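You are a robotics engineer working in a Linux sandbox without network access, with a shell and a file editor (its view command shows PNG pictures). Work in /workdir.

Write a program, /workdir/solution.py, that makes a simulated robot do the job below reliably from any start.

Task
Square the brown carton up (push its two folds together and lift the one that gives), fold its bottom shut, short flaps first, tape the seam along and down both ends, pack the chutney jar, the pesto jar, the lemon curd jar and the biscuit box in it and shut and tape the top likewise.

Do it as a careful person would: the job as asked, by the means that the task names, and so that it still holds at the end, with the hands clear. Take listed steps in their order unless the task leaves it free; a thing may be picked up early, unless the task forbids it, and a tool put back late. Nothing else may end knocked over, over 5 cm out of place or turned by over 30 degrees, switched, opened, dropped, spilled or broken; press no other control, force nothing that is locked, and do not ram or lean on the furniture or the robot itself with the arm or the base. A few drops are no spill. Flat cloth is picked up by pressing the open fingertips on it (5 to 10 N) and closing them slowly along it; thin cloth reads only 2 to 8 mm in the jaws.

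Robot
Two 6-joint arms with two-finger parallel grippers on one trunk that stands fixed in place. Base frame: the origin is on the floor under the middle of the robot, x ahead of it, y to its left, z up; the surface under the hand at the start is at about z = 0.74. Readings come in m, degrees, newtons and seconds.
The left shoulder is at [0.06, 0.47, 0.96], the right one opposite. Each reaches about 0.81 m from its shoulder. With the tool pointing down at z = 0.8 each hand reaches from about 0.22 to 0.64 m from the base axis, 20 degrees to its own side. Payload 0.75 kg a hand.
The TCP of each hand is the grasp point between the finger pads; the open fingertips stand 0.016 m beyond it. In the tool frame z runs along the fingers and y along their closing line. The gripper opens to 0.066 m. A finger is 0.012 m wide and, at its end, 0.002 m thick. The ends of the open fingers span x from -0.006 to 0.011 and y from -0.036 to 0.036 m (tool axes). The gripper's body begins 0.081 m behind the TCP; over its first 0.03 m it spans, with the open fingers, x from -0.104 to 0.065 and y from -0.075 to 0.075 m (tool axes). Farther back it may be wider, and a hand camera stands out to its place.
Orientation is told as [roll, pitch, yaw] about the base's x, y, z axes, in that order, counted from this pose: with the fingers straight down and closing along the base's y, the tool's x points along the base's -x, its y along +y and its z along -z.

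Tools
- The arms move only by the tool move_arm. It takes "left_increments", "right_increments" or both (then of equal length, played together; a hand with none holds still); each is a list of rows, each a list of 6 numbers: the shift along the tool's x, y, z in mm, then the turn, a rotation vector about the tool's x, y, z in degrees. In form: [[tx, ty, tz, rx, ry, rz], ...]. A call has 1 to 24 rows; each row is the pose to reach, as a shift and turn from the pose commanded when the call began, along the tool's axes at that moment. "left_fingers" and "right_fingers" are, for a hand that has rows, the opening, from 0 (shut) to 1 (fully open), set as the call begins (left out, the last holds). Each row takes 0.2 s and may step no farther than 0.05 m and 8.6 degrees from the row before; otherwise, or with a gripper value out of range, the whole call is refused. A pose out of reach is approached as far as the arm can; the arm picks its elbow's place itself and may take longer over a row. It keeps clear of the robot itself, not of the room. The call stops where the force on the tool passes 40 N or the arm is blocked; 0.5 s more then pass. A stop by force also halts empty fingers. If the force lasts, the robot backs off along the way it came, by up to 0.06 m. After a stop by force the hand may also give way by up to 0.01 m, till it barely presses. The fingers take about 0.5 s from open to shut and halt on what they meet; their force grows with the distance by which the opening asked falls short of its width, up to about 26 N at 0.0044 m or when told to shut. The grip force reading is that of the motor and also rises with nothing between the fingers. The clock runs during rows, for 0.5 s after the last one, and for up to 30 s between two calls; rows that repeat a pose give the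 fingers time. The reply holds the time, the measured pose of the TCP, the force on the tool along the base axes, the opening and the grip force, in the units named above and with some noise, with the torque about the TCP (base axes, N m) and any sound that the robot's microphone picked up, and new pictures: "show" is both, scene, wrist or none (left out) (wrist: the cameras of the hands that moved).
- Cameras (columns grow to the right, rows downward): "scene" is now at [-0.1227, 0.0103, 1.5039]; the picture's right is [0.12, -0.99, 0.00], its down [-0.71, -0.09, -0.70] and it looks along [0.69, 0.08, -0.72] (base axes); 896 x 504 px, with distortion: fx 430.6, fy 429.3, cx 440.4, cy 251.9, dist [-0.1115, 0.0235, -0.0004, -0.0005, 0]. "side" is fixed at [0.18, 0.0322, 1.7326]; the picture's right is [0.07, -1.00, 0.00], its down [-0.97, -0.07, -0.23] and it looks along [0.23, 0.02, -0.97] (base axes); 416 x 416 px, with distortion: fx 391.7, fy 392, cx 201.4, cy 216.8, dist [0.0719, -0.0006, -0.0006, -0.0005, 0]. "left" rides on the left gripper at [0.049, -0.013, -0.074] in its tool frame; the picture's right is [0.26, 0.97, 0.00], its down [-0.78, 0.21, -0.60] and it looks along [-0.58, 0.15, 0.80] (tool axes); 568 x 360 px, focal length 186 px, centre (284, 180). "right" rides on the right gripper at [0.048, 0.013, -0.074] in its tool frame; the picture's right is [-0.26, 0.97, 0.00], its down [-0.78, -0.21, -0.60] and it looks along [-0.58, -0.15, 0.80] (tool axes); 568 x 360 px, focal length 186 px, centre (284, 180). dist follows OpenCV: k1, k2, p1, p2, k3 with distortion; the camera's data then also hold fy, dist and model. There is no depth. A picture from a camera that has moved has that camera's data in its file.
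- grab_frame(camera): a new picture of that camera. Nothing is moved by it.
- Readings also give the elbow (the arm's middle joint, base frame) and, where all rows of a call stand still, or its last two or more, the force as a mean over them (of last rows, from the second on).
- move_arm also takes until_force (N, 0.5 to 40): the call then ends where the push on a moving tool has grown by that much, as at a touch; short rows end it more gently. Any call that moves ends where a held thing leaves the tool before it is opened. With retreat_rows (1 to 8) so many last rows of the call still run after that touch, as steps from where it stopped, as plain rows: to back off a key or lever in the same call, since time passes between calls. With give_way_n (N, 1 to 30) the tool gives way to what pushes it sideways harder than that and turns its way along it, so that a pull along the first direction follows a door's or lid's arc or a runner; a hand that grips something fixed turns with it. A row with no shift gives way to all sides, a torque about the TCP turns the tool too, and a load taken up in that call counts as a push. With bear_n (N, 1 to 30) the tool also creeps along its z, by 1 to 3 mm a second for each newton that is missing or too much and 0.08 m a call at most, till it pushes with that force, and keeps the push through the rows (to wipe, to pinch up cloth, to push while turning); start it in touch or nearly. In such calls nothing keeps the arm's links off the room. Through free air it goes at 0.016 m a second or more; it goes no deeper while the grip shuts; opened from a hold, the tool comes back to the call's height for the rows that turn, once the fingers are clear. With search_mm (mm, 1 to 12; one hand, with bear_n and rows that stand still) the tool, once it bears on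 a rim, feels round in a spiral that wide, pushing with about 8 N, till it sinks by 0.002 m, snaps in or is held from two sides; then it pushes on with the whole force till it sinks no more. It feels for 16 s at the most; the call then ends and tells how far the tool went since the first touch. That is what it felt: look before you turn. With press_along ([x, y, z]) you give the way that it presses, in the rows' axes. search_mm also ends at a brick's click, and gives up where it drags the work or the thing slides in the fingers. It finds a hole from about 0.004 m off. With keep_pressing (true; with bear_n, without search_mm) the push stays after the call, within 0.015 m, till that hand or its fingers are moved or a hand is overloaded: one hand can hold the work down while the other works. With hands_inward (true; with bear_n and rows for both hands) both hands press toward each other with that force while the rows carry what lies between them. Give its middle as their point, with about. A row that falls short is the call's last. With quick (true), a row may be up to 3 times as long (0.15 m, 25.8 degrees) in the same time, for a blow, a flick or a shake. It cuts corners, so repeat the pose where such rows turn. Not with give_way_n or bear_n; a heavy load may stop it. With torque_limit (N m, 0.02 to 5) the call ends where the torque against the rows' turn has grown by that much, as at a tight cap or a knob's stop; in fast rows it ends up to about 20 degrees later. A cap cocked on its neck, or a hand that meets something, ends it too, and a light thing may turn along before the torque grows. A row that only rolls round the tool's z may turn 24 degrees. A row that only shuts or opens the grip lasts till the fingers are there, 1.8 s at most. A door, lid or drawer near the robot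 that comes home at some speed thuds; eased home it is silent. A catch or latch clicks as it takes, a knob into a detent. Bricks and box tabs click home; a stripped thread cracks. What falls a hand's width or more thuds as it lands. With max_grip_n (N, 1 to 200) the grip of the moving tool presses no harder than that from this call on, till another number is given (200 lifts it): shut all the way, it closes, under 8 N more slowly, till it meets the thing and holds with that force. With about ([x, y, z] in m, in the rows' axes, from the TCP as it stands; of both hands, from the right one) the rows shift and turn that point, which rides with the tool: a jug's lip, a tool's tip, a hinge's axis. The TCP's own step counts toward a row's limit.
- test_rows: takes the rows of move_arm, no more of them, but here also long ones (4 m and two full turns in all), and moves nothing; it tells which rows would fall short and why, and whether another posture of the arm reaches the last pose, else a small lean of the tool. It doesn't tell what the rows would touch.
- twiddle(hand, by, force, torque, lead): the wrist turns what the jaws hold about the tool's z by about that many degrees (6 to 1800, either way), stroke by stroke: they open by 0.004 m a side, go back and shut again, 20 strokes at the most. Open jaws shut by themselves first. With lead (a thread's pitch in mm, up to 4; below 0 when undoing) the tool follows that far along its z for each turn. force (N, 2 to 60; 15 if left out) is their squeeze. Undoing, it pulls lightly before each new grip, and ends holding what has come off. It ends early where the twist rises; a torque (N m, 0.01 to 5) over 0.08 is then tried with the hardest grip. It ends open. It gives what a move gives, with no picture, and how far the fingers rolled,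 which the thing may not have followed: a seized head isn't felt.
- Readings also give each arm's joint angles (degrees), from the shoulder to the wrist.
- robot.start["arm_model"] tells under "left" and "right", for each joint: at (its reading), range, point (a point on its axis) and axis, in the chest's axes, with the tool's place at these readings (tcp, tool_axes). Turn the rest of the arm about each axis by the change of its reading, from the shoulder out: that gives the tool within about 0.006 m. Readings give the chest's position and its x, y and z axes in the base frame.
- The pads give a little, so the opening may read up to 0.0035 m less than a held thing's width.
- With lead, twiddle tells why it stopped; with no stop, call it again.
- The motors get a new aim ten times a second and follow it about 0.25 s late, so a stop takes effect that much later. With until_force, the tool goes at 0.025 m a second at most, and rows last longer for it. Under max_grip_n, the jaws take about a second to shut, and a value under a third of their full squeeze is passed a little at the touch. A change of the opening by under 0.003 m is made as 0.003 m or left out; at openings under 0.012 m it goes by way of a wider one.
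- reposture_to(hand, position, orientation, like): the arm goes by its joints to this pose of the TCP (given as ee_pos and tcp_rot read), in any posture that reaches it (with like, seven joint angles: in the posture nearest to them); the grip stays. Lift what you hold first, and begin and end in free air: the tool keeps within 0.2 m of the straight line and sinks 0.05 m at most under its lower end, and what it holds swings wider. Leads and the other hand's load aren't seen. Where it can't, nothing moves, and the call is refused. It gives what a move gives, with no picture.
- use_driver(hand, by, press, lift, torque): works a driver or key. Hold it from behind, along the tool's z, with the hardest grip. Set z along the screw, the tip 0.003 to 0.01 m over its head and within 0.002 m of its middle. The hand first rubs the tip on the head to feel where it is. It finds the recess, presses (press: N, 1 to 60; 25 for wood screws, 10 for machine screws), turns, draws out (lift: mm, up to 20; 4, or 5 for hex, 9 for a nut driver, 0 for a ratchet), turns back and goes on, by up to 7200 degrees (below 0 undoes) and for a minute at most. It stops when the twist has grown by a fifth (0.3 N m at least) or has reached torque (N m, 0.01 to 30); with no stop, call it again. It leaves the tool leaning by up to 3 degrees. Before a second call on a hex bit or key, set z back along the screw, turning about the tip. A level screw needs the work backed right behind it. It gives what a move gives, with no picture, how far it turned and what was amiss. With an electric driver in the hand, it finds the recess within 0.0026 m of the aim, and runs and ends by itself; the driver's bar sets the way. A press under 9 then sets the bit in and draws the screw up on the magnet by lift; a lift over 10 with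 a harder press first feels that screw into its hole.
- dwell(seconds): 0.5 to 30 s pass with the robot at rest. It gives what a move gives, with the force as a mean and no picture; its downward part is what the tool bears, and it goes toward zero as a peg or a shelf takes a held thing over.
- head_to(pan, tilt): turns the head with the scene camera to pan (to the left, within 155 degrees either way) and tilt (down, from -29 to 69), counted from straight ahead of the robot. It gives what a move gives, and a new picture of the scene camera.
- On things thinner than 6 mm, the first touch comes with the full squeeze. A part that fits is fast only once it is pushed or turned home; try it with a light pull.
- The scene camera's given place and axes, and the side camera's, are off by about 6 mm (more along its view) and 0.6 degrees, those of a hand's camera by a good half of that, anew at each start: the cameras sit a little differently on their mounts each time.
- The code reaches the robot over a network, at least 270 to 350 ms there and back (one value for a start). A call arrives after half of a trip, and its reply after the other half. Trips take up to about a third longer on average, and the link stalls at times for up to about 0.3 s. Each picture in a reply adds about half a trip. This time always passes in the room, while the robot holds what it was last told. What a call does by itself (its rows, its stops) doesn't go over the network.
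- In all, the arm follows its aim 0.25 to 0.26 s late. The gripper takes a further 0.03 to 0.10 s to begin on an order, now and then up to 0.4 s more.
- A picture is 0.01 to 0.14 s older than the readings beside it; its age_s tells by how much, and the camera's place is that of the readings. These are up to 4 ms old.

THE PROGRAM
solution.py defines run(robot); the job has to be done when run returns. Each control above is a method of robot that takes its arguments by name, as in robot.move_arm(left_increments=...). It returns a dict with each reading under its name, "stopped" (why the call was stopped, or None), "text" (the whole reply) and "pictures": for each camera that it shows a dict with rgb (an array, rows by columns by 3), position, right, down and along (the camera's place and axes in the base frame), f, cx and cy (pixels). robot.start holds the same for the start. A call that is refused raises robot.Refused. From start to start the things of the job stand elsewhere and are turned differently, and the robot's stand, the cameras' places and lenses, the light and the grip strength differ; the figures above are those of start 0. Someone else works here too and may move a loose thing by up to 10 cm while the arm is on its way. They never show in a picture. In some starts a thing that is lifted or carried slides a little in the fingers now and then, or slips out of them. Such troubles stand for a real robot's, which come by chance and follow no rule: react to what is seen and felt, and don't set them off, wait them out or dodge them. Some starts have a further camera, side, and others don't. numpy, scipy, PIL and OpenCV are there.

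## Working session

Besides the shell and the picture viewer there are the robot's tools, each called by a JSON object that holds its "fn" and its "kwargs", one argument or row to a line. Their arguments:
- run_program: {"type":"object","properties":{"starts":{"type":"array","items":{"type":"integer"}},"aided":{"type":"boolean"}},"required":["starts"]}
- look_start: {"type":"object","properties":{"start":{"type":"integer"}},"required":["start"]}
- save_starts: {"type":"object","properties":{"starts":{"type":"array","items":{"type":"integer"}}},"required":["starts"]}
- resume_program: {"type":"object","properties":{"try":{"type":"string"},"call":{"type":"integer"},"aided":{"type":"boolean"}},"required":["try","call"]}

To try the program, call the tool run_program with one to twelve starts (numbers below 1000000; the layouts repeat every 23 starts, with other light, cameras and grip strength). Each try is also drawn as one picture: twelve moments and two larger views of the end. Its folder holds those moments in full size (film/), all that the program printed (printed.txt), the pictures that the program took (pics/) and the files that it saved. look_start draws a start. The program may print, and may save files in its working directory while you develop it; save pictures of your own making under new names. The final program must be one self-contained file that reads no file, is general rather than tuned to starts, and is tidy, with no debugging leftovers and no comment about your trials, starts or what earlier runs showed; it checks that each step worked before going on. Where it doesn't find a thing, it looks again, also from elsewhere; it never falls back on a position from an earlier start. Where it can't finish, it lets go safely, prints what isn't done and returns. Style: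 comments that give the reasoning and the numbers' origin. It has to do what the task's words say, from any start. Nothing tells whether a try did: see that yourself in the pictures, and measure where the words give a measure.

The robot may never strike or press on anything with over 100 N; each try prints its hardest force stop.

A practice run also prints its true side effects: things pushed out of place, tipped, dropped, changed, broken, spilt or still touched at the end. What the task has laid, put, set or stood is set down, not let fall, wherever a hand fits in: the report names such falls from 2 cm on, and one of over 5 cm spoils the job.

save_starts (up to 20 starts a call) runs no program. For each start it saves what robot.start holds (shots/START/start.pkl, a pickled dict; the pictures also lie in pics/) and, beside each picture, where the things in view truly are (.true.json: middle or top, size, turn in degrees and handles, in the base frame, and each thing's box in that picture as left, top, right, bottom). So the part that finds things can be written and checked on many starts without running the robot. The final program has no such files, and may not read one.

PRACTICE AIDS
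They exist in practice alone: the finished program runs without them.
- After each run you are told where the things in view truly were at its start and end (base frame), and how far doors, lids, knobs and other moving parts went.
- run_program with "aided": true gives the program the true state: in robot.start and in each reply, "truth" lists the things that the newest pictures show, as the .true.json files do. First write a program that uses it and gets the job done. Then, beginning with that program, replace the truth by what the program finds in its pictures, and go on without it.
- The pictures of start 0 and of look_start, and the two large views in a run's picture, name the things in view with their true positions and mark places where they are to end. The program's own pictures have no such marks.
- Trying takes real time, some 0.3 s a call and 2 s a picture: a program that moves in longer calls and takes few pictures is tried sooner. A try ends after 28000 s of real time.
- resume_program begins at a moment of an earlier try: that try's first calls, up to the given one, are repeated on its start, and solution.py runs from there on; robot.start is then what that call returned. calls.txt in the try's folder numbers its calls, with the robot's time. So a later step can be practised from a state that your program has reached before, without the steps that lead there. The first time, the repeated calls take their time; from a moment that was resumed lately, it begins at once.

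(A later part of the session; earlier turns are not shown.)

```bash
cd /workdir && ls && ls dev src
```

```text
L
__pycache__
dev
mk.sh
pics
runs
shots
solution.py
src
start0
v
dev:
an1.py
an2.py
an3.py
an4.py
an5.py
cal.py
cam.py
dry.py
e1.py
e10.py
e11.py
e12.py
e13.py
e14.py
e15.py
e2.py
e3.py
e4.py
e5.py
e6.py
e7.py
e8.py
e9.py
gun0.py
hooks.py
lay.py
lib.py
mont.py
p1.py
p1r.py
p2.py
p3.py
p4.py
t.py
zone.py

src:
a_core.py
c_square.py
d_flaps.py
```

```bash
cd /workdir && cat src/a_core.py
```

```text
import warnings

import cv2
import numpy as np
from scipy import ndimage, optimize
from scipy.spatial.transform import Rotation

warnings.filterwarnings("ignore", message="Gimbal lock")


class Failed(Exception):
    """A step did not work and cannot be repeated to any purpose."""


# ----------------------------------------------------------------------------
# Geometry.  A pose is a pair (position, rotation matrix) in the base frame.
# ----------------------------------------------------------------------------
X, Y, Z = np.eye(3)
FINGERS_DOWN = np.diag([-1.0, 1.0, -1.0])


def vec(*parts):
    return np.array(parts, float)


def unit(v):
    return np.asarray(v, float) / np.linalg.norm(v)


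def flat(v):
    return np.asarray(v, float) * (1, 1, 0)


def heading(degrees):
    return vec(np.cos(np.radians(degrees)), np.sin(np.radians(degrees)), 0)


def bearing(v):
    return float(np.degrees(np.arctan2(v[1], v[0])))


def wrap(degrees, period=360):
    return (degrees + period / 2) % period - period / 2


def turn(axis, degrees):
    return Rotation.from_rotvec(unit(axis) * np.radians(degrees)).as_matrix()


def rotvec(matrix):
    return np.degrees(Rotation.from_matrix(matrix).as_rotvec())


def tool_axes(along, back):
    """Tool frame whose fingers point `along` and whose x (the camera's side) is nearest to `back`."""
    z = unit(along)
    x = unit(back - (back @ z) * z)
    return np.column_stack([x, np.cross(z, x), z])


def leaning(toward, tilt):
    """Fingers `tilt` degrees up from straight down toward a level direction, camera below."""
    s, c = np.sin(np.radians(tilt)), np.cos(np.radians(tilt))
    return tool_axes(toward * s - Z * c, -toward * c - Z * s)


TIP = 0.016  # the fingertips stand this far beyond the TCP


def tips_at(point, axes):
    return point - axes[:, 2] * TIP, axes


# ----------------------------------------------------------------------------
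# The arms.  Link lengths and joint ranges are those of robot.start["arm_model"].
# ----------------------------------------------------------------------------
UPPER_ARM = vec(0.05955, 0, 0.3)
FOREARM, HAND = 0.3, 0.1998
RANGES = np.array([[-175, 175], [-104, 70], [2, 178], [-175, 175], [-105, 126], [-175, 175]], float)
STIFFNESS = vec(84, 265, 240, 64, 120, 20)  # N m / rad, from the force readings while pressing


class Arm:
    """Kinematics of one arm, and the command that brings its soft joints to a wanted pose."""

    def __init__(self, name):
        self.name = name
        self.sign = 1 if name == "right" else -1
        self.shoulder = vec(0.06, -0.47 * self.sign, 0.96)

    def read(self, reply):
        name = self.name
        axes = Rotation.from_euler("xyz", reply[name + "_tcp_rot"], degrees=True).as_matrix()
        self.pose = vec(*reply[name + "_ee_pos"]), axes @ FINGERS_DOWN
        self.joints = np.delete(vec(*reply[name + "_joint angles"]), 2)
        self.force = vec(*reply[name + "_wrist_force"])
        self.gap = reply[name + "_finger_gap"]

    def take_stock(self):
        """After a stop the robot's command is the measured pose."""
        self.goal = self.sent = self.pose
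        self.goal_joints = self.joints
        self.lean = np.zeros(6)
        self.trim = np.zeros(6)
        self.push = np.zeros(3)

    def chain(self, q):
        """Elbow, wrist and tool pose at these joint angles."""
        axes = turn(Z, self.sign * q[0]) @ turn(Y, q[1])
        elbow = self.shoulder + axes @ UPPER_ARM
        axes = axes @ turn(Y, q[2] - 90)
        wrist = elbow + axes[:, 0] * FOREARM
        axes = axes @ turn(X, self.sign * q[3]) @ turn(Y, q[4]) @ turn(X, self.sign * q[5])
        return elbow, wrist, (wrist + axes[:, 0] * HAND, axes[:, ::-1] * (-1, 1, 1))

    def postures(self, pose):
        """The two elbow-up solutions (wrist plain, wrist flipped), or none when out of reach."""
        position, axes = pose
        wrist = position - axes[:, 2] * HAND - self.shoulder
        upper, span, out = np.linalg.norm(UPPER_ARM), np.linalg.norm(wrist), np.hypot(*wrist[:2])
        cosine = (upper ** 2 + span ** 2 - FOREARM ** 2) / (2 * upper * span)
        if abs(cosine) > 1:
            return []
        rise = np.arctan2(wrist[2], out) + np.arccos(cosine)
        slope = np.degrees(np.arctan2(wrist[2] - upper * np.sin(rise), out - upper * np.cos(rise)))
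        shoulder = 90 - np.degrees(rise + np.arctan2(UPPER_ARM[0], UPPER_ARM[2]))
        forearm = turn(Z, bearing(wrist)) @ turn(Y, -slope)
        a, b, c = Rotation.from_matrix(forearm.T @ (axes * (-1, 1, 1))[:, ::-1]).as_euler("XYX", degrees=True)
        arm = self.sign * bearing(wrist), shoulder, 90 - slope - shoulder
        return [vec(*arm, self.sign * a, b, self.sign * c),
                vec(*arm, wrap(self.sign * a + 180), -b, wrap(self.sign * c + 180))]

    def nearest(self, pose, q):
        """The posture that a continuous motion from q takes; rolls may run past their ranges."""
        found = [q + wrap(p - q) for p in self.postures(pose)]
        return min(found, key=lambda p: np.abs(p - q).sum()) if found else None

    def aim(self, pose, fade=True):
        """Make `pose` the goal and return the command for it: goal plus sag plus friction lag."""
        q = self.nearest(pose, self.goal_joints)
        if q is None or room(q) < 0:
            raise Failed(f"the {self.name} arm cannot reach {np.round(pose[0], 3)}")
        self.lean = np.clip(self.lean + (q - self.goal_joints) / 0.2, -1, 1)
        if fade:  # a correction only holds near the place where it was measured
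            self.trim = self.trim * np.exp(-np.linalg.norm(pose[0] - self.goal[0]) / 0.15)
        self.goal, self.goal_joints = pose, q
        # Fitted to the joint readings in free air: gravity pulls shoulder and elbow down, and a moving
        # joint trails by its friction, which in the shoulder grows with the hand's lever (degrees).
        lever = np.linalg.norm(flat(pose[0] - pose[1][:, 2] * HAND * 0.6 - self.shoulder))
        sag = vec(0, 2.75 * lever - 0.25, 0.5, 0, 0, 0)
        friction = vec(0.15, 1.8 * lever - 0.05, 0.53, 0.2, 0.22, 0.22)
        give = self.give(q, self.push) if self.push.any() else 0
        return self.chain(np.clip(q - sag + self.lean * friction + self.trim + give, *RANGES.T))[2]

    def give(self, q, force):
        """By how many degrees the joints must be sent past q to press with this force at the fingertips."""
        tips = [pose[0] + pose[1][:, 2] * TIP for *_, pose in map(self.chain, [q, *(q + np.eye(6) * 0.1)])]
        return np.degrees((tips[1:] - tips[0]) @ force / np.radians(0.1) / STIFFNESS)

    @property
    def lag(self):
        """How far the tool has stayed behind its goal: about 2 mm in free air, more against a thing."""
        return self.goal[0] - self.pose[0]

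    @property
    def tips(self):
        return self.pose[0] + self.pose[1][:, 2] * TIP

    def shifted(self, by):
        return self.goal[0] + by, self.goal[1]


def room(q):
    """Degrees left to the nearest joint limit."""
    return float(np.minimum(q - RANGES[:, 0], RANGES[:, 1] - q).min())


def between(start, end, count):
    swing = Rotation.from_matrix(start[1].T @ end[1]).as_rotvec()
    return [(start[0] + (end[0] - start[0]) * t, start[1] @ Rotation.from_rotvec(swing * t).as_matrix())
            for t in np.arange(1, count + 1) / count]


def increment(base, pose):
    return [*map(float, base[1].T @ (pose[0] - base[0]) * 1000), *map(float, rotvec(base[1].T @ pose[1]))]


class Body:
    """Both arms, moved by poses in the base frame."""

    def __init__(self, robot):
        self.robot = robot
        self.left, self.right = self.arms = Arm("left"), Arm("right")
        for arm in self.arms:
            arm.read(robot.start)
            arm.take_stock()

    def call(self, name, **arguments):
        reply = getattr(self.robot, name)(**arguments)
        if "left_ee_pos" in reply:
            for arm in self.arms:
                arm.read(reply)
        return reply

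    def reposture(self, arm, q):
        """Go to these joint angles by the robot's own planner, which also makes the command known."""
        arm.goal_joints, arm.lean, arm.trim = q, np.zeros(6), np.zeros(6)
        position, axes = arm.sent = arm.aim(arm.chain(q)[2])
        self.call("reposture_to", hand=arm.name, position=position.tolist(), like=np.insert(q, 2, 0).tolist(),
                  orientation=Rotation.from_matrix(axes @ FINGERS_DOWN).as_euler("xyz", degrees=True).tolist())

    def move(self, paths, step=0.03, swing=6.0, fingers=None, push=None, rest=0, **options):
        """Play {arm: pose or list of poses} together.  Returns why the robot stopped, or None.

        step (m) and swing (degrees) limit a row of 0.2 s; rest adds rows that stand still;
        push is {arm: force} that the fingertips are to exert from the first of the poses on.
        """
        fingers, push = fingers or {}, push or {}
        paths = {arm: [path] if isinstance(path, tuple) else list(path) for arm, path in paths.items()}
        for arm in (*fingers, *push):
            paths.setdefault(arm, [arm.goal])
        rows = {arm: [] for arm in paths}
        for i in range(max(map(len, paths.values()))):
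            ends = {arm: path[min(i, len(path) - 1)] for arm, path in paths.items()}
            gains = {arm: push.get(arm, arm.push) - arm.push for arm in paths}
            count = int(np.ceil(max(max(np.linalg.norm(end[0] - arm.goal[0]) / step, np.linalg.norm(gains[arm]) / 4,
                                        np.linalg.norm(rotvec(arm.goal[1].T @ end[1])) / swing, 1)
                                    for arm, end in ends.items()) - 1e-6))
            for arm, end in ends.items():
                for pose in between(arm.goal, end, count):
                    arm.push = arm.push + gains[arm] / count
                    rows[arm].append(arm.aim(pose))
        return self.send({arm: poses + poses[-1:] * rest for arm, poses in rows.items()}, fingers, **options)

    def send(self, commands, fingers=None, **options):
        """Send {arm: commanded poses}, with rows added where a step is over the robot's limit."""
        rows = {arm: [arm.sent] for arm in commands}
        for poses in zip(*commands.values()):
            steps = [increment(rows[arm][-1], pose) for arm, pose in zip(rows, poses)]
            count = 1 + int(max(max(np.linalg.norm(step[:3]) / 49, np.linalg.norm(step[3:]) / 8.4) for step in steps))
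            for arm, pose in zip(rows, poses):
                rows[arm] += between(rows[arm][-1], pose, count)
        for first in range(1, len(next(iter(rows.values()))), 24):
            arguments = dict(options)
            for arm, poses in rows.items():
                batch = poses[first:first + 24]
                arguments[arm.name + "_increments"] = [increment(arm.sent, pose) for pose in batch]
                arm.sent = batch[-1]
                if fingers and arm in fingers and first == 1:
                    arguments[arm.name + "_fingers"] = float(fingers[arm])
            reply = self.call("move_arm", **arguments)
            stopped = reply["stopped"] or ("out of reach" if "out of reach" in reply["text"] else None)
            if stopped:
                for arm in rows:
                    arm.take_stock()
                return stopped
        return None

    def settle(self, *arms):
        """In free air: take out what the readings show to be left of the error."""
        rows = {}
        for arm in arms:
            error = arm.goal_joints - arm.nearest(arm.pose, arm.goal_joints)
            error[3:] *= abs(arm.goal_joints[4]) > 12  # a straight wrist's rolls are ill-defined
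            lean = np.clip(arm.lean + error / 0.2, -1, 1)
            arm.lean, arm.trim = lean, np.clip(arm.trim + 0.8 * error, -2.5, 2.5)
            rows[arm] = [arm.aim(arm.goal)]
        return self.send(rows)

    def place(self, paths, **options):
        """Move through free air and settle."""
        return self.move(paths, **options) or self.settle(*paths)

    def grip(self, fingers, **options):
        return self.move({}, fingers=fingers, rest=3, **options)

    def travel(self, targets, **options):
        """Go by the joints to {arm: joint angles}; the caller sees to it that the way is free."""
        count = max(np.max(np.abs(q - arm.goal_joints) / (3.5, 3, 4, 5, 4, 6)) for arm, q in targets.items())
        shares = np.linspace(0, 1, int(count) + 2)[1:]
        return self.move({arm: [arm.chain(arm.goal_joints + (q - arm.goal_joints) * t)[2] for t in shares]
                          for arm, q in targets.items()}, step=0.045, swing=7.5, **options)

    def feel(self, ways, reach, lag=0.004, step=0.004):
        """Advance {arm: direction} in steps till each arm trails by `lag`, so touches something.

        The force readings carry up to 15 N of friction, while the pose readings are steady.
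        Returns the arms that touched within `reach`.
        """
        ways, touched = dict(ways), []
        for _ in range(int(np.ceil(reach / step))):
            stopped = self.move({arm: arm.shifted(way * step) for arm, way in ways.items()})
            for arm in [arm for arm, way in ways.items() if stopped or arm.lag @ way > lag]:
                touched.append(arm)
                del ways[arm]
            if not ways:
                break
        return touched
```

```bash
cd /workdir && cat src/c_square.py src/d_flaps.py dev/hooks.py dev/p2.py
```

```text
# ----------------------------------------------------------------------------
# Squaring the carton.  Flat, it has a frame: `origin` under the middle of the front wall, `across`
# from its left fold to its right one, and `up` toward the top flaps.
# ----------------------------------------------------------------------------
TABLE = 0.74
LENGTH, WIDTH, HEIGHT, FLAP, BOARD = 0.2, 0.15, 0.101, 0.074, 0.0035
SQUARING_PLACE = vec(0.39, -0.10, TABLE), heading(-70)  # clear of the tray, both folds in easy reach


def drag_flat(body, origin, across):
    """Slide the flat carton to the squaring place under both hands: one hand alone would spin it."""
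    def pads(origin, across, height):
        return {body.left: tips_at(origin - across * 0.07 + Z * height, leaning(across, 12)),
                body.right: tips_at(origin + across * 0.2 + Z * height, leaning(-across, 12))}

    body.place(pads(origin, across, 0.035), fingers={body.left: 1, body.right: 1})
    body.move(pads(origin, across, 0.008), step=0.008)
    body.move(pads(*SQUARING_PLACE, 0.008), step=0.012)
    body.move({arm: [(arm.pose[0] + Z * 0.005, arm.goal[1]), (arm.pose[0] + Z * 0.055, arm.goal[1])]
               for arm in body.arms})


def corner_at(point, toward, tilt):
    """The shut, leaning hand with the upper corner of its 12 mm wide fingertips at `point`."""
    axes = leaning(toward, tilt)
    return tips_at(point + axes[:, 0] * 0.006, axes)


def square_up(body, origin, across, raised):
    """Push the two folds together and lift the right one till the tube pops open, then bend it square.

    The push only buckles the carton where it acts on the creases themselves, 3.5 and 9 mm above the
    table.  A fingertip that stands on the table meets them with its upper corner when it leans by 15
    and by 42 degrees; `raised` lifts the right one further.  Tells whether the fold followed.
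    """
    left, right = body.arms
    up = np.cross(Z, across)
    folds = origin - across * LENGTH / 2, origin + across * (LENGTH / 2 + WIDTH)

    def outside(gap, height):
        return {left: corner_at(folds[0] - across * gap + Z * (height + 0.003), across, 15),
                right: corner_at(folds[1] + across * gap + Z * (height + 0.008), -across, 42)}

    body.move(outside(0.025, 0.06), fingers={left: 0, right: 0})
    body.place(outside(0.016, 0.016))
    body.feel({left: -Z, right: -Z}, 0.03, lag=0.003, step=0.003)
    body.move({left: (flat(left.goal[0]) + Z * (left.pose[0][2] - 0.004), left.goal[1]),
               right: (flat(right.goal[0]) + Z * (right.pose[0][2] + raised), right.goal[1])})
    if not body.feel({right: -across}, 0.09, lag=0.014, step=0.007):
        return False
    right.goal = right.pose[0], right.goal[1]
    crease = right.tips - right.goal[1][:, 0] * 0.006 - turn(-up, 2) @ across * WIDTH

    def fold(angle, shift=0.0):
        """The fingertip's corner stays in the notch of the fold, which turns half as fast as the wall."""
        return corner_at(crease + shift + turn(-up, angle) @ across * WIDTH, -across,
                         np.interp(angle, (20, 50, 90), (42, 25, 3)))

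    def squeeze(angle, force):
        return {right: -unit(across * LENGTH + turn(-up, angle) @ across * WIDTH) * force}

    # At 44 degrees the fold of a carton that is still flat lies 23 mm outside the arc.
    for angle, force in ((2, 6), (6, 12), (10, 18), (14, 21), (21, 12), (32, 7), (44, 6)):
        body.move({right: fold(angle)}, push=squeeze(angle, force), step=0.01, rest=1)
        body.st('%d %d'%(angle,force),[right]); body.ang()
        if abs(right.lag @ across) > 0.012:
            return False

    # The creases spring back by 50 degrees, so the tube is opened to 80 to stay open at 30.  The rising
    # left wall would meet the left hand's camera: that hand leans away, a little sideways to keep its
    # wrist bent, and the tube is handed to the right meanwhile so that it does not lean over the tray.
    stop = left.tips + Z * 0.003
    for angle, aside, ahead, lean in ((46, 0.01, 0, 15), (50, 0.04, 0, 22), (62, 0.06, 0, 33), (78, 0.07, 0, 40),
                                      (62, 0.06, 0.01, 33), (48, 0.04, 0.02, 22), (32, 0.02, 0.02, 15)):
        shift = across * aside + up * ahead
        axes = tool_axes(across * np.tan(np.radians(lean)) - up * (lean - 15) / 90 - Z, -across)
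        body.move({right: fold(angle, shift), left: tips_at(stop + shift, axes)},
                  push=squeeze(angle, 6), step=0.012, swing=4)
        body.st(angle); body.ang()
    body.move({right: right.goal}, push={right: np.zeros(3)})
    body.move({right: [right.shifted(across * 0.02), right.shifted(across * 0.02 + Z * 0.1)],
               left: [left.shifted(Z * 0.03 - across * 0.02), tips_at(stop + Z * 0.25 - across * 0.04, leaning(across, 10))]})
    return True


WORK_PLACE = vec(0.35, -0.07, TABLE), heading(155)  # both hands reach all four flaps, and the gun the seam
RIM = TABLE + FLAP + HEIGHT  # height of the upper creases while the tube stands on its lower flaps




def pinch(crease, outward, angle, back, radius=0.05):
    """The hand that holds a flap by its free edge, `angle` degrees inward from upright."""
    flap = turn(np.cross(outward, Z), angle) @ Z
    return crease + flap * radius, tool_axes(-flap, back)


def long_flaps(body, centre, along, corner, spread):
    """Both hands' poses on the long flaps of a tube whose corner angle is `corner`, 90 being square.

    They hold toward opposite corners, so that bringing them together squares the tube.
    """
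    side = np.cross(Z, along)
    half = turn(Z, corner) @ along * WIDTH / 2
    return {body.right: pinch(centre + half + along * 0.02, side, -spread, along),
            body.left: pinch(centre - half - along * 0.04, -side, -spread, along)}


def stand_tube(body, crease, across, corner):
    """Take the lying tube by its upper bottom flap, stand it bottom up and bend it square."""
    left, right = body.arms
    up = np.cross(Z, across)
    grasp = crease + across * 0.02 - up * 0.05

    def dipping(tilt):
        return tool_axes(turn(across, -tilt) @ up, across)

    # There is no room behind the flap for a straight way in: the lower finger swings under its edge.
    body.move({right: (grasp - up * 0.03 + Z * 0.11, dipping(75))}, fingers={right: 0.65})
    body.place({right: (grasp - up * 0.035 + Z * 0.03, dipping(50))}, step=0.02, swing=4)
    body.move({right: [(grasp - up * 0.02 + Z * 0.004, dipping(40)), (grasp, dipping(24))]}, step=0.012, swing=4)
    body.settle(right)
    body.grip({right: 0})
    body.st('grip'); body.ang()

    # Turning about the level long edge keeps the tube's weight from shearing it.
    hung = long_flaps(body, vec(0.31, -0.12, RIM + 0.02), heading(-112), corner, 0)
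    body.move({right: [(grasp + Z * 0.07 + up * 0.01, dipping(32)), (grasp + Z * 0.15 + up * 0.02, dipping(55)),
                       (grasp + Z * 0.18 + up * 0.02, dipping(90)), hung[right]]}, step=0.015, swing=4)
    body.settle(right)
    body.ang('hung')


def bend_square(body, crease, along):
    """The left hand takes the other long flap, at `crease`, and both bend the hanging tube square."""
    left, right = body.arms
    point, axes = pinch(crease - along * 0.04, np.cross(along, Z), 0, along)
    body.travel({left: left.nearest((point + Z * 0.06 + Y * 0.02, axes), left.goal_joints)}, fingers={left: 0.65})
    body.place({left: (point + Z * 0.045, axes)})
    body.move({left: (point, axes)}, step=0.015)
    body.grip({left: 0})
    body.st('both'); body.ang()
    # The creases spring back by about 47 degrees: bent to their limit of 135 they leave the tube square.
    for x, y, bearing, corner, spread, height in (
            (0.32, -0.10, -135, 60, 5, 0.02), (0.33, -0.08, -155, 90, 20, 0.02), (0.34, -0.07, -170, 115, 40, 0.02),
            (0.34, -0.07, -175, 148, 55, 0.02), (0.34, -0.07, -175, 122, 60, 0.02), (0.34, -0.07, -175, 102, 60, 0.02),
            (0.34, -0.07, -180, 102, 28, 0.02), (0.35, -0.07, -205, 102, 28, 0.014)):
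        body.move(long_flaps(body, vec(x, y, RIM + height), heading(bearing), corner, spread), step=0.01, swing=4)
        body.st(corner); body.ang()
    body.feel({left: -Z, right: -Z}, 0.02, lag=0.002, step=0.003)
    body.st('down'); body.ang()
    body.grip({left: 0.7, right: 0.7})
    body.move({arm: arm.shifted(-arm.goal[1][:, 2] * 0.06) for arm in body.arms})
    body.ang('free')


# ----------------------------------------------------------------------------
# Folding the flaps.  A flap is given by the middle of its crease and the direction out of the box.
# ----------------------------------------------------------------------------
OPENING = 0.066


def on_flap(crease, outward, angle, radius):
    """A point of a flap that stands `angle` degrees inward from upright."""
    return crease + turn(np.cross(outward, Z), angle) @ Z * radius


def nip(crease, outward, side, angle, tilt, radius=0.034):
    """The hand that pinches a flap, its tips `radius` from the point `crease`.

    It leans by `tilt` in the flap's plane toward `side`, where its camera is.
    """
    flap = turn(np.cross(outward, Z), angle) @ Z
    s, c = np.sin(np.radians(tilt)), np.cos(np.radians(tilt))
    return tips_at(crease + flap * radius, tool_axes(-flap * c - side * s, side * c - flap * s))


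def bend_flap(body, arm, hold, angles):
    """Bend a flap in a pinch, `hold(angle)` being the hand's pose: a push would shove the light carton."""
    point, axes = hold(angles[0])
    body.move({arm: (point - axes[:, 2] * 0.055, axes)}, fingers={arm: 0.8})
    body.place({arm: (point, axes)}, step=0.015)
    body.grip({arm: 0})
    body.st('pinched',[arm]); body.ang()
    for start, end in zip(angles, angles[1:]):
        body.move({arm: [hold(angle) for angle in np.linspace(start, end, 5)[1:]]}, step=0.01, swing=4)
        body.st('bent',[arm]); body.ang()
    body.grip({arm: 0.7})
    body.move({arm: arm.shifted(-arm.goal[1][:, 2] * 0.055)})
    body.ang('left')


def prod(crease, outward, angle, lean, back, radius=0.056):
    """The shut hand with its tips on a flap, leaning away from the box."""
    return tips_at(on_flap(crease, outward, angle, radius) + turn(np.cross(outward, Z), angle) @ outward * 0.004,
                   tool_axes(turn(np.cross(outward, Z), -lean) @ -Z, back))

# ======================= development hooks =======================
import builtins,pickle,os,glob,time as _time
np.set_printoptions(precision=4, suppress=True, linewidth=200)
_log=open('log.txt','a') if os.path.exists('.link') else None
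def log(*a):
    builtins.print(*a,file=_log,flush=True) if _log else builtins.print(*a)
A=vec
_Body=Body
class Body(_Body):
    def __init__(s,robot,resume=None):
        _Body.__init__(s,robot); s.n=0; s.T={}; s.hist={}; s.note(robot.start); s.extra={}
        if resume:
            run,n=resume; H=pickle.load(open(glob.glob('/workdir/runs/%s*/hist.pkl'%run)[0],'rb'))
            s.n=n; s.hist={k:v for k,v in H.items() if k<=n}; st=pickle.loads(H[n])
            for a in s.arms:
                if n and 'left_ee_pos' in robot.start: a.__dict__.update({k:v for k,v in st[a.name].items() if k not in('pose','joints','force','gap')})
                else: a.__dict__.update(st[a.name])
            s.T=st['T']; s.extra=st['extra']
        else:
            for a in s.arms: s.reposture(a,a.joints)
    def note(s,r):
        for t in r.get('truth') or []: s.T[t['name']]=dict(t,at=s.n)
        if r.get('stopped'): log('STOPPED',s.n,r['stopped'][:110])
        ex=[l for l in r['text'].split('\n') if l and not l.startswith(('left_','right_','chest','head pan','time_s','taken','left joints allow','right joints allow','stops so far','stopped in'))]
        if ex: log('  [%d]'%s.n,' | '.join(ex))
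    def call(s,name,**k):
        r=_Body.call(s,name,**k); s.n+=1; s.note(r)
        if r.get('stopped') and not getattr(s,'soft',0): s.ang('stop'); raise SystemExit
        for a in s.arms:
            if a.name+'_increments' in k and abs(a.joints[4])<18: log('   !! %s q5=%.0f at %d'%(a.name,a.joints[4],s.n))
        if 0:
            with open('stiff.pkl','ab') as f: pickle.dump([(a.name,a.nearest(a.sent,a.goal_joints),a.joints,a.force,r[a.name+'_moment']) for a in s.arms],f)
        return r
    def mark(s,tag=None):
        s.hist[s.n]=pickle.dumps(dict(left=s.left.__dict__,right=s.right.__dict__,T=s.T,extra=s.extra)); pickle.dump(s.hist,open('hist.pkl','wb'))
        if tag: log('== MARK',tag,s.n)
    def grab(s,*cams):
        for c in cams: r=s.call('grab_frame',camera=c)
        return r['pictures'][cams[-1]]
    def st(s,tag='',arms=None):
        s.mark()
        log(tag,'#%d'%s.n,*['%s tip%s lag%s F%s g%.4f'%(a.name[0],a.tips.round(3),(a.lag*1000).round(0),a.force.round(0),a.gap) for a in arms or s.arms])
    def ang(s,tag='',cam='scene'):
        if cam: s.grab(cam)
        o=[]; s.mark()
        for n,t in sorted(s.T.items()):
            if 'now' in t and t['at']>=s.n-1 and (abs(t['now'])>2.5 or 'flap' not in n) and n[13:] not in('back wall','right wall'): o.append('%s=%.0f'%(''.join(w[0] for w in n.split()[2:]) if 'flap' not in n else n.split()[2][:2]+n.split()[3][0].upper(),t['now']))
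        c=s.T.get('brown carton',{})
        log(tag,'#%d'%s.n,' '.join(o),'| c',c.get('centre'),c.get('yaw'),c.get('tilt'),'' if c.get('at',0)>=s.n-1 else 'old')
    def repo(s,arm,pose,flip=0):
        q=arm.postures(pose)[flip]; arm.goal_joints=q; arm.lean*=0; arm.trim*=0; p,R=arm.sent=arm.aim(pose)
        return s.call('reposture_to',hand=arm.name,position=list(map(float,p)),orientation=list(map(float,Rotation.from_matrix(R@FINGERS_DOWN).as_euler('xyz',degrees=True))),like=list(map(float,np.insert(q,2,0))))
def flat_frame(T):
    i=T['brown carton inside']; u=heading(i['yaw']); v=np.cross(Z,u)
    o=A(*i['top'])+v*.0445; o[2]=.74
    return o,u,v
def dump(b,*names):
    for n,t in sorted(b.T.items()):
        if t['at']>=b.n-1 and any(k in n for k in names): log('    ',n,{k:v for k,v in t.items() if k not in('name','box','at','moves','shut_open')})
def cframe(b):
    c=b.T['brown carton']; u=heading(c['yaw']); return A(*c['centre'][:2],.74),u,np.cross(Z,u)
def hinge(b,name):
    t=b.T['brown carton '+name+' flap']; ax=unit(A(*t['axis'])); return A(*t['pivot']),ax,np.cross(ax,Z)
def flap(b,name):
    """crease middle, outward direction, angle of a flap from the truth, the tube standing."""
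    t=b.T['brown carton '+name+' flap']; p=A(*t['pivot']); ax=unit(flat(A(*t['axis'])))
    return p,np.cross(Z,ax),t['now']
def park(b,arm):
    b.travel({arm:arm.nearest((A(.3,-arm.sign*.27,1.08),tool_axes(-Z,arm.goal[1][:,0])),arm.goal_joints)})
def run(robot):
    b=Body(robot,resume=("061",76)); L,R=b.arms
    for x, y, bearing, corner, spread, height in (
            (0.32, -0.10, -135, 60, 5, 0.02), (0.33, -0.07, -155, 90, 10, 0.02), (0.33, -0.06, -170, 115, 15, 0.02),
            (0.33, -0.06, -175, 148, 20, 0.02), (0.33, -0.06, -175, 122, 12, 0.02), (0.33, -0.06, -178, 104, 8, 0.016)):
        b.move(long_flaps(b, vec(x, y, RIM + height), heading(bearing), corner, spread), step=0.01, swing=4)
        b.st(corner); b.ang()
    b.grip({L:.7}); b.move({L: L.shifted(-L.goal[1][:,2]*.05+Y*.01)}); b.travel({L:A(40,-9,96,0,93,5)}); b.ang()
    b.move({R:long_flaps(b,vec(.345,-.06,RIM+.014),heading(-212),102,0)[R]},step=.01,swing=4); b.ang('moved')
    b.feel({R:-Z},.02,lag=.002,step=.003)
    b.grip({R:.7}); b.move({R: R.shifted(Z*.055)}); b.ang('S0')
    for n in ('left bottom','right bottom'):
        p,o,now=flap(b,n); s=np.cross(Z,o); s=s*np.sign(-s[1])
        bend_flap(b,R,lambda g: nip(p-s*.015,o,s,g,15),(now,42,25))
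    b.mark('S1')
```

{"fn": "resume_program", "kwargs": {
  "try": "061_start0",
  "call": 76,
  "aided": true
}}

```text
start 0: the program ran to its end; ended at 173 s after 47 calls; force stops 0; side effects: none; picture: runs/062_start0/film.png
truly, at the start (base frame, m): brown carton middle [0.358, 0.006, 0.742], turned -72.0 degrees; chutney jar middle [0.684, 0.192, 0.778], turned 73.0 degrees; brown carton inside top [0.316, -0.008, 0.818], turned -72.0 degrees; pesto jar middle [0.605, 0.204, 0.778], turned 82.0 degrees; lemon curd jar middle [0.526, 0.217, 0.778], turned 91.0 degrees; biscuit box middle [0.447, 0.229, 0.774], turned 81.0 degrees; brown carton back bottom flap middle [0.319, -0.164, 0.751], turned to 0.0 degrees (shut 90.0, open 0.0); brown carton back wall middle [0.404, -0.137, 0.751], turned to 178.0 degrees (shut 90.0, open 0.0); brown carton front bottom flap middle [0.274, -0.021, 0.742], turned to 0.0 degrees (shut 90.0, open 0.0); brown carton left bottom flap middle [0.27, 0.004, 0.748], turned to 0.0 degrees (shut 90.0, open 0.0); brown carton left wall middle [0.351, 0.03, 0.748], turned to 2.0 degrees (shut 90.0, open 0.0); brown carton back top flap middle [0.488, -0.11, 0.751], turned to 0.0 degrees (shut 90.0, open 0.0); brown carton front top flap middle [0.443, 0.033, 0.742], turned to 0.0 degrees (shut 90.0, open 0.0); brown carton left top flap middle [0.432, 0.055, 0.748], turned to 0.0 degrees (shut 90.0, open 0.0); pantry tray middle [0.558, 0.212, 0.746], turned 81.0 degrees
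truly, at the end (base frame, m): brown carton middle [0.385, 0.023, 0.866], turned 157.0 degrees; chutney jar middle [0.684, 0.192, 0.778], turned 73.0 degrees; brown carton inside top [0.355, -0.048, 0.911], turned 157.0 degrees; pesto jar middle [0.605, 0.204, 0.778], turned 82.0 degrees; lemon curd jar middle [0.526, 0.217, 0.778], turned 91.0 degrees; biscuit box middle [0.447, 0.229, 0.774], turned 81.0 degrees; brown carton right bottom flap middle [0.26, -0.008, 0.95], turned to 16.7 degrees (shut 90.0, open 0.0); brown carton back bottom flap middle [0.304, -0.109, 0.955], turned to -1.5 degrees (shut 90.0, open 0.0); brown carton front bottom flap middle [0.385, 0.024, 0.955], turned to -1.5 degrees (shut 90.0, open 0.0); brown carton right wall middle [0.251, -0.003, 0.866], turned to 80.9 degrees (shut 90.0, open 0.0); brown carton left bottom flap middle [0.429, -0.077, 0.95], turned to 17.3 degrees (shut 90.0, open 0.0); brown carton back wall middle [0.304, -0.108, 0.866], turned to 99.1 degrees (shut 90.0, open 0.0); brown carton left wall middle [0.438, -0.083, 0.866], turned to 80.9 degrees (shut 90.0, open 0.0); brown carton right top flap middle [0.252, -0.003, 0.782], turned to 1.3 degrees (shut 90.0, open 0.0); brown carton back top flap middle [0.304, -0.107, 0.778], turned to 0.9 degrees (shut 90.0, open 0.0); brown carton front top flap middle [0.385, 0.022, 0.778], turned to 0.7 degrees (shut 90.0, open 0.0)
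truly, parts that move: brown carton back bottom flap turns from 90 (shut) to 0 (open) degrees: 0 at the start, -8.5 to 0.6 on the way, -1.5 at the end; brown carton back wall turns from 90 (shut) to 0 (open) degrees: 178 at the start, 45 to 178 on the way, 99.1 at the end; brown carton front bottom flap turns from 90 (shut) to 0 (open) degrees: 0 at the start, -14.1 to 2 on the way, -1.5 at the end; brown carton left bottom flap turns from 90 (shut) to 0 (open) degrees: 0 at the start, -2.1 to 39.4 on the way, 17.3 at the end; brown carton left wall turns from 90 (shut) to 0 (open) degrees: 2 at the start, 2 to 135 on the way, 80.9 at the end; brown carton back top flap turns from 90 (shut) to 0 (open) degrees: 0 at the start, -0.3 to 1 on the way, 0.9 at the end; brown carton front top flap turns from 90 (shut) to 0 (open) degrees: 0 at the start, 0 to 0.7 on the way, 0.7 at the end; brown carton left top flap turns from 90 (shut) to 0 (open) degrees: 0 at the start, -1.2 to 0 on the way, -1.1 at the end
```

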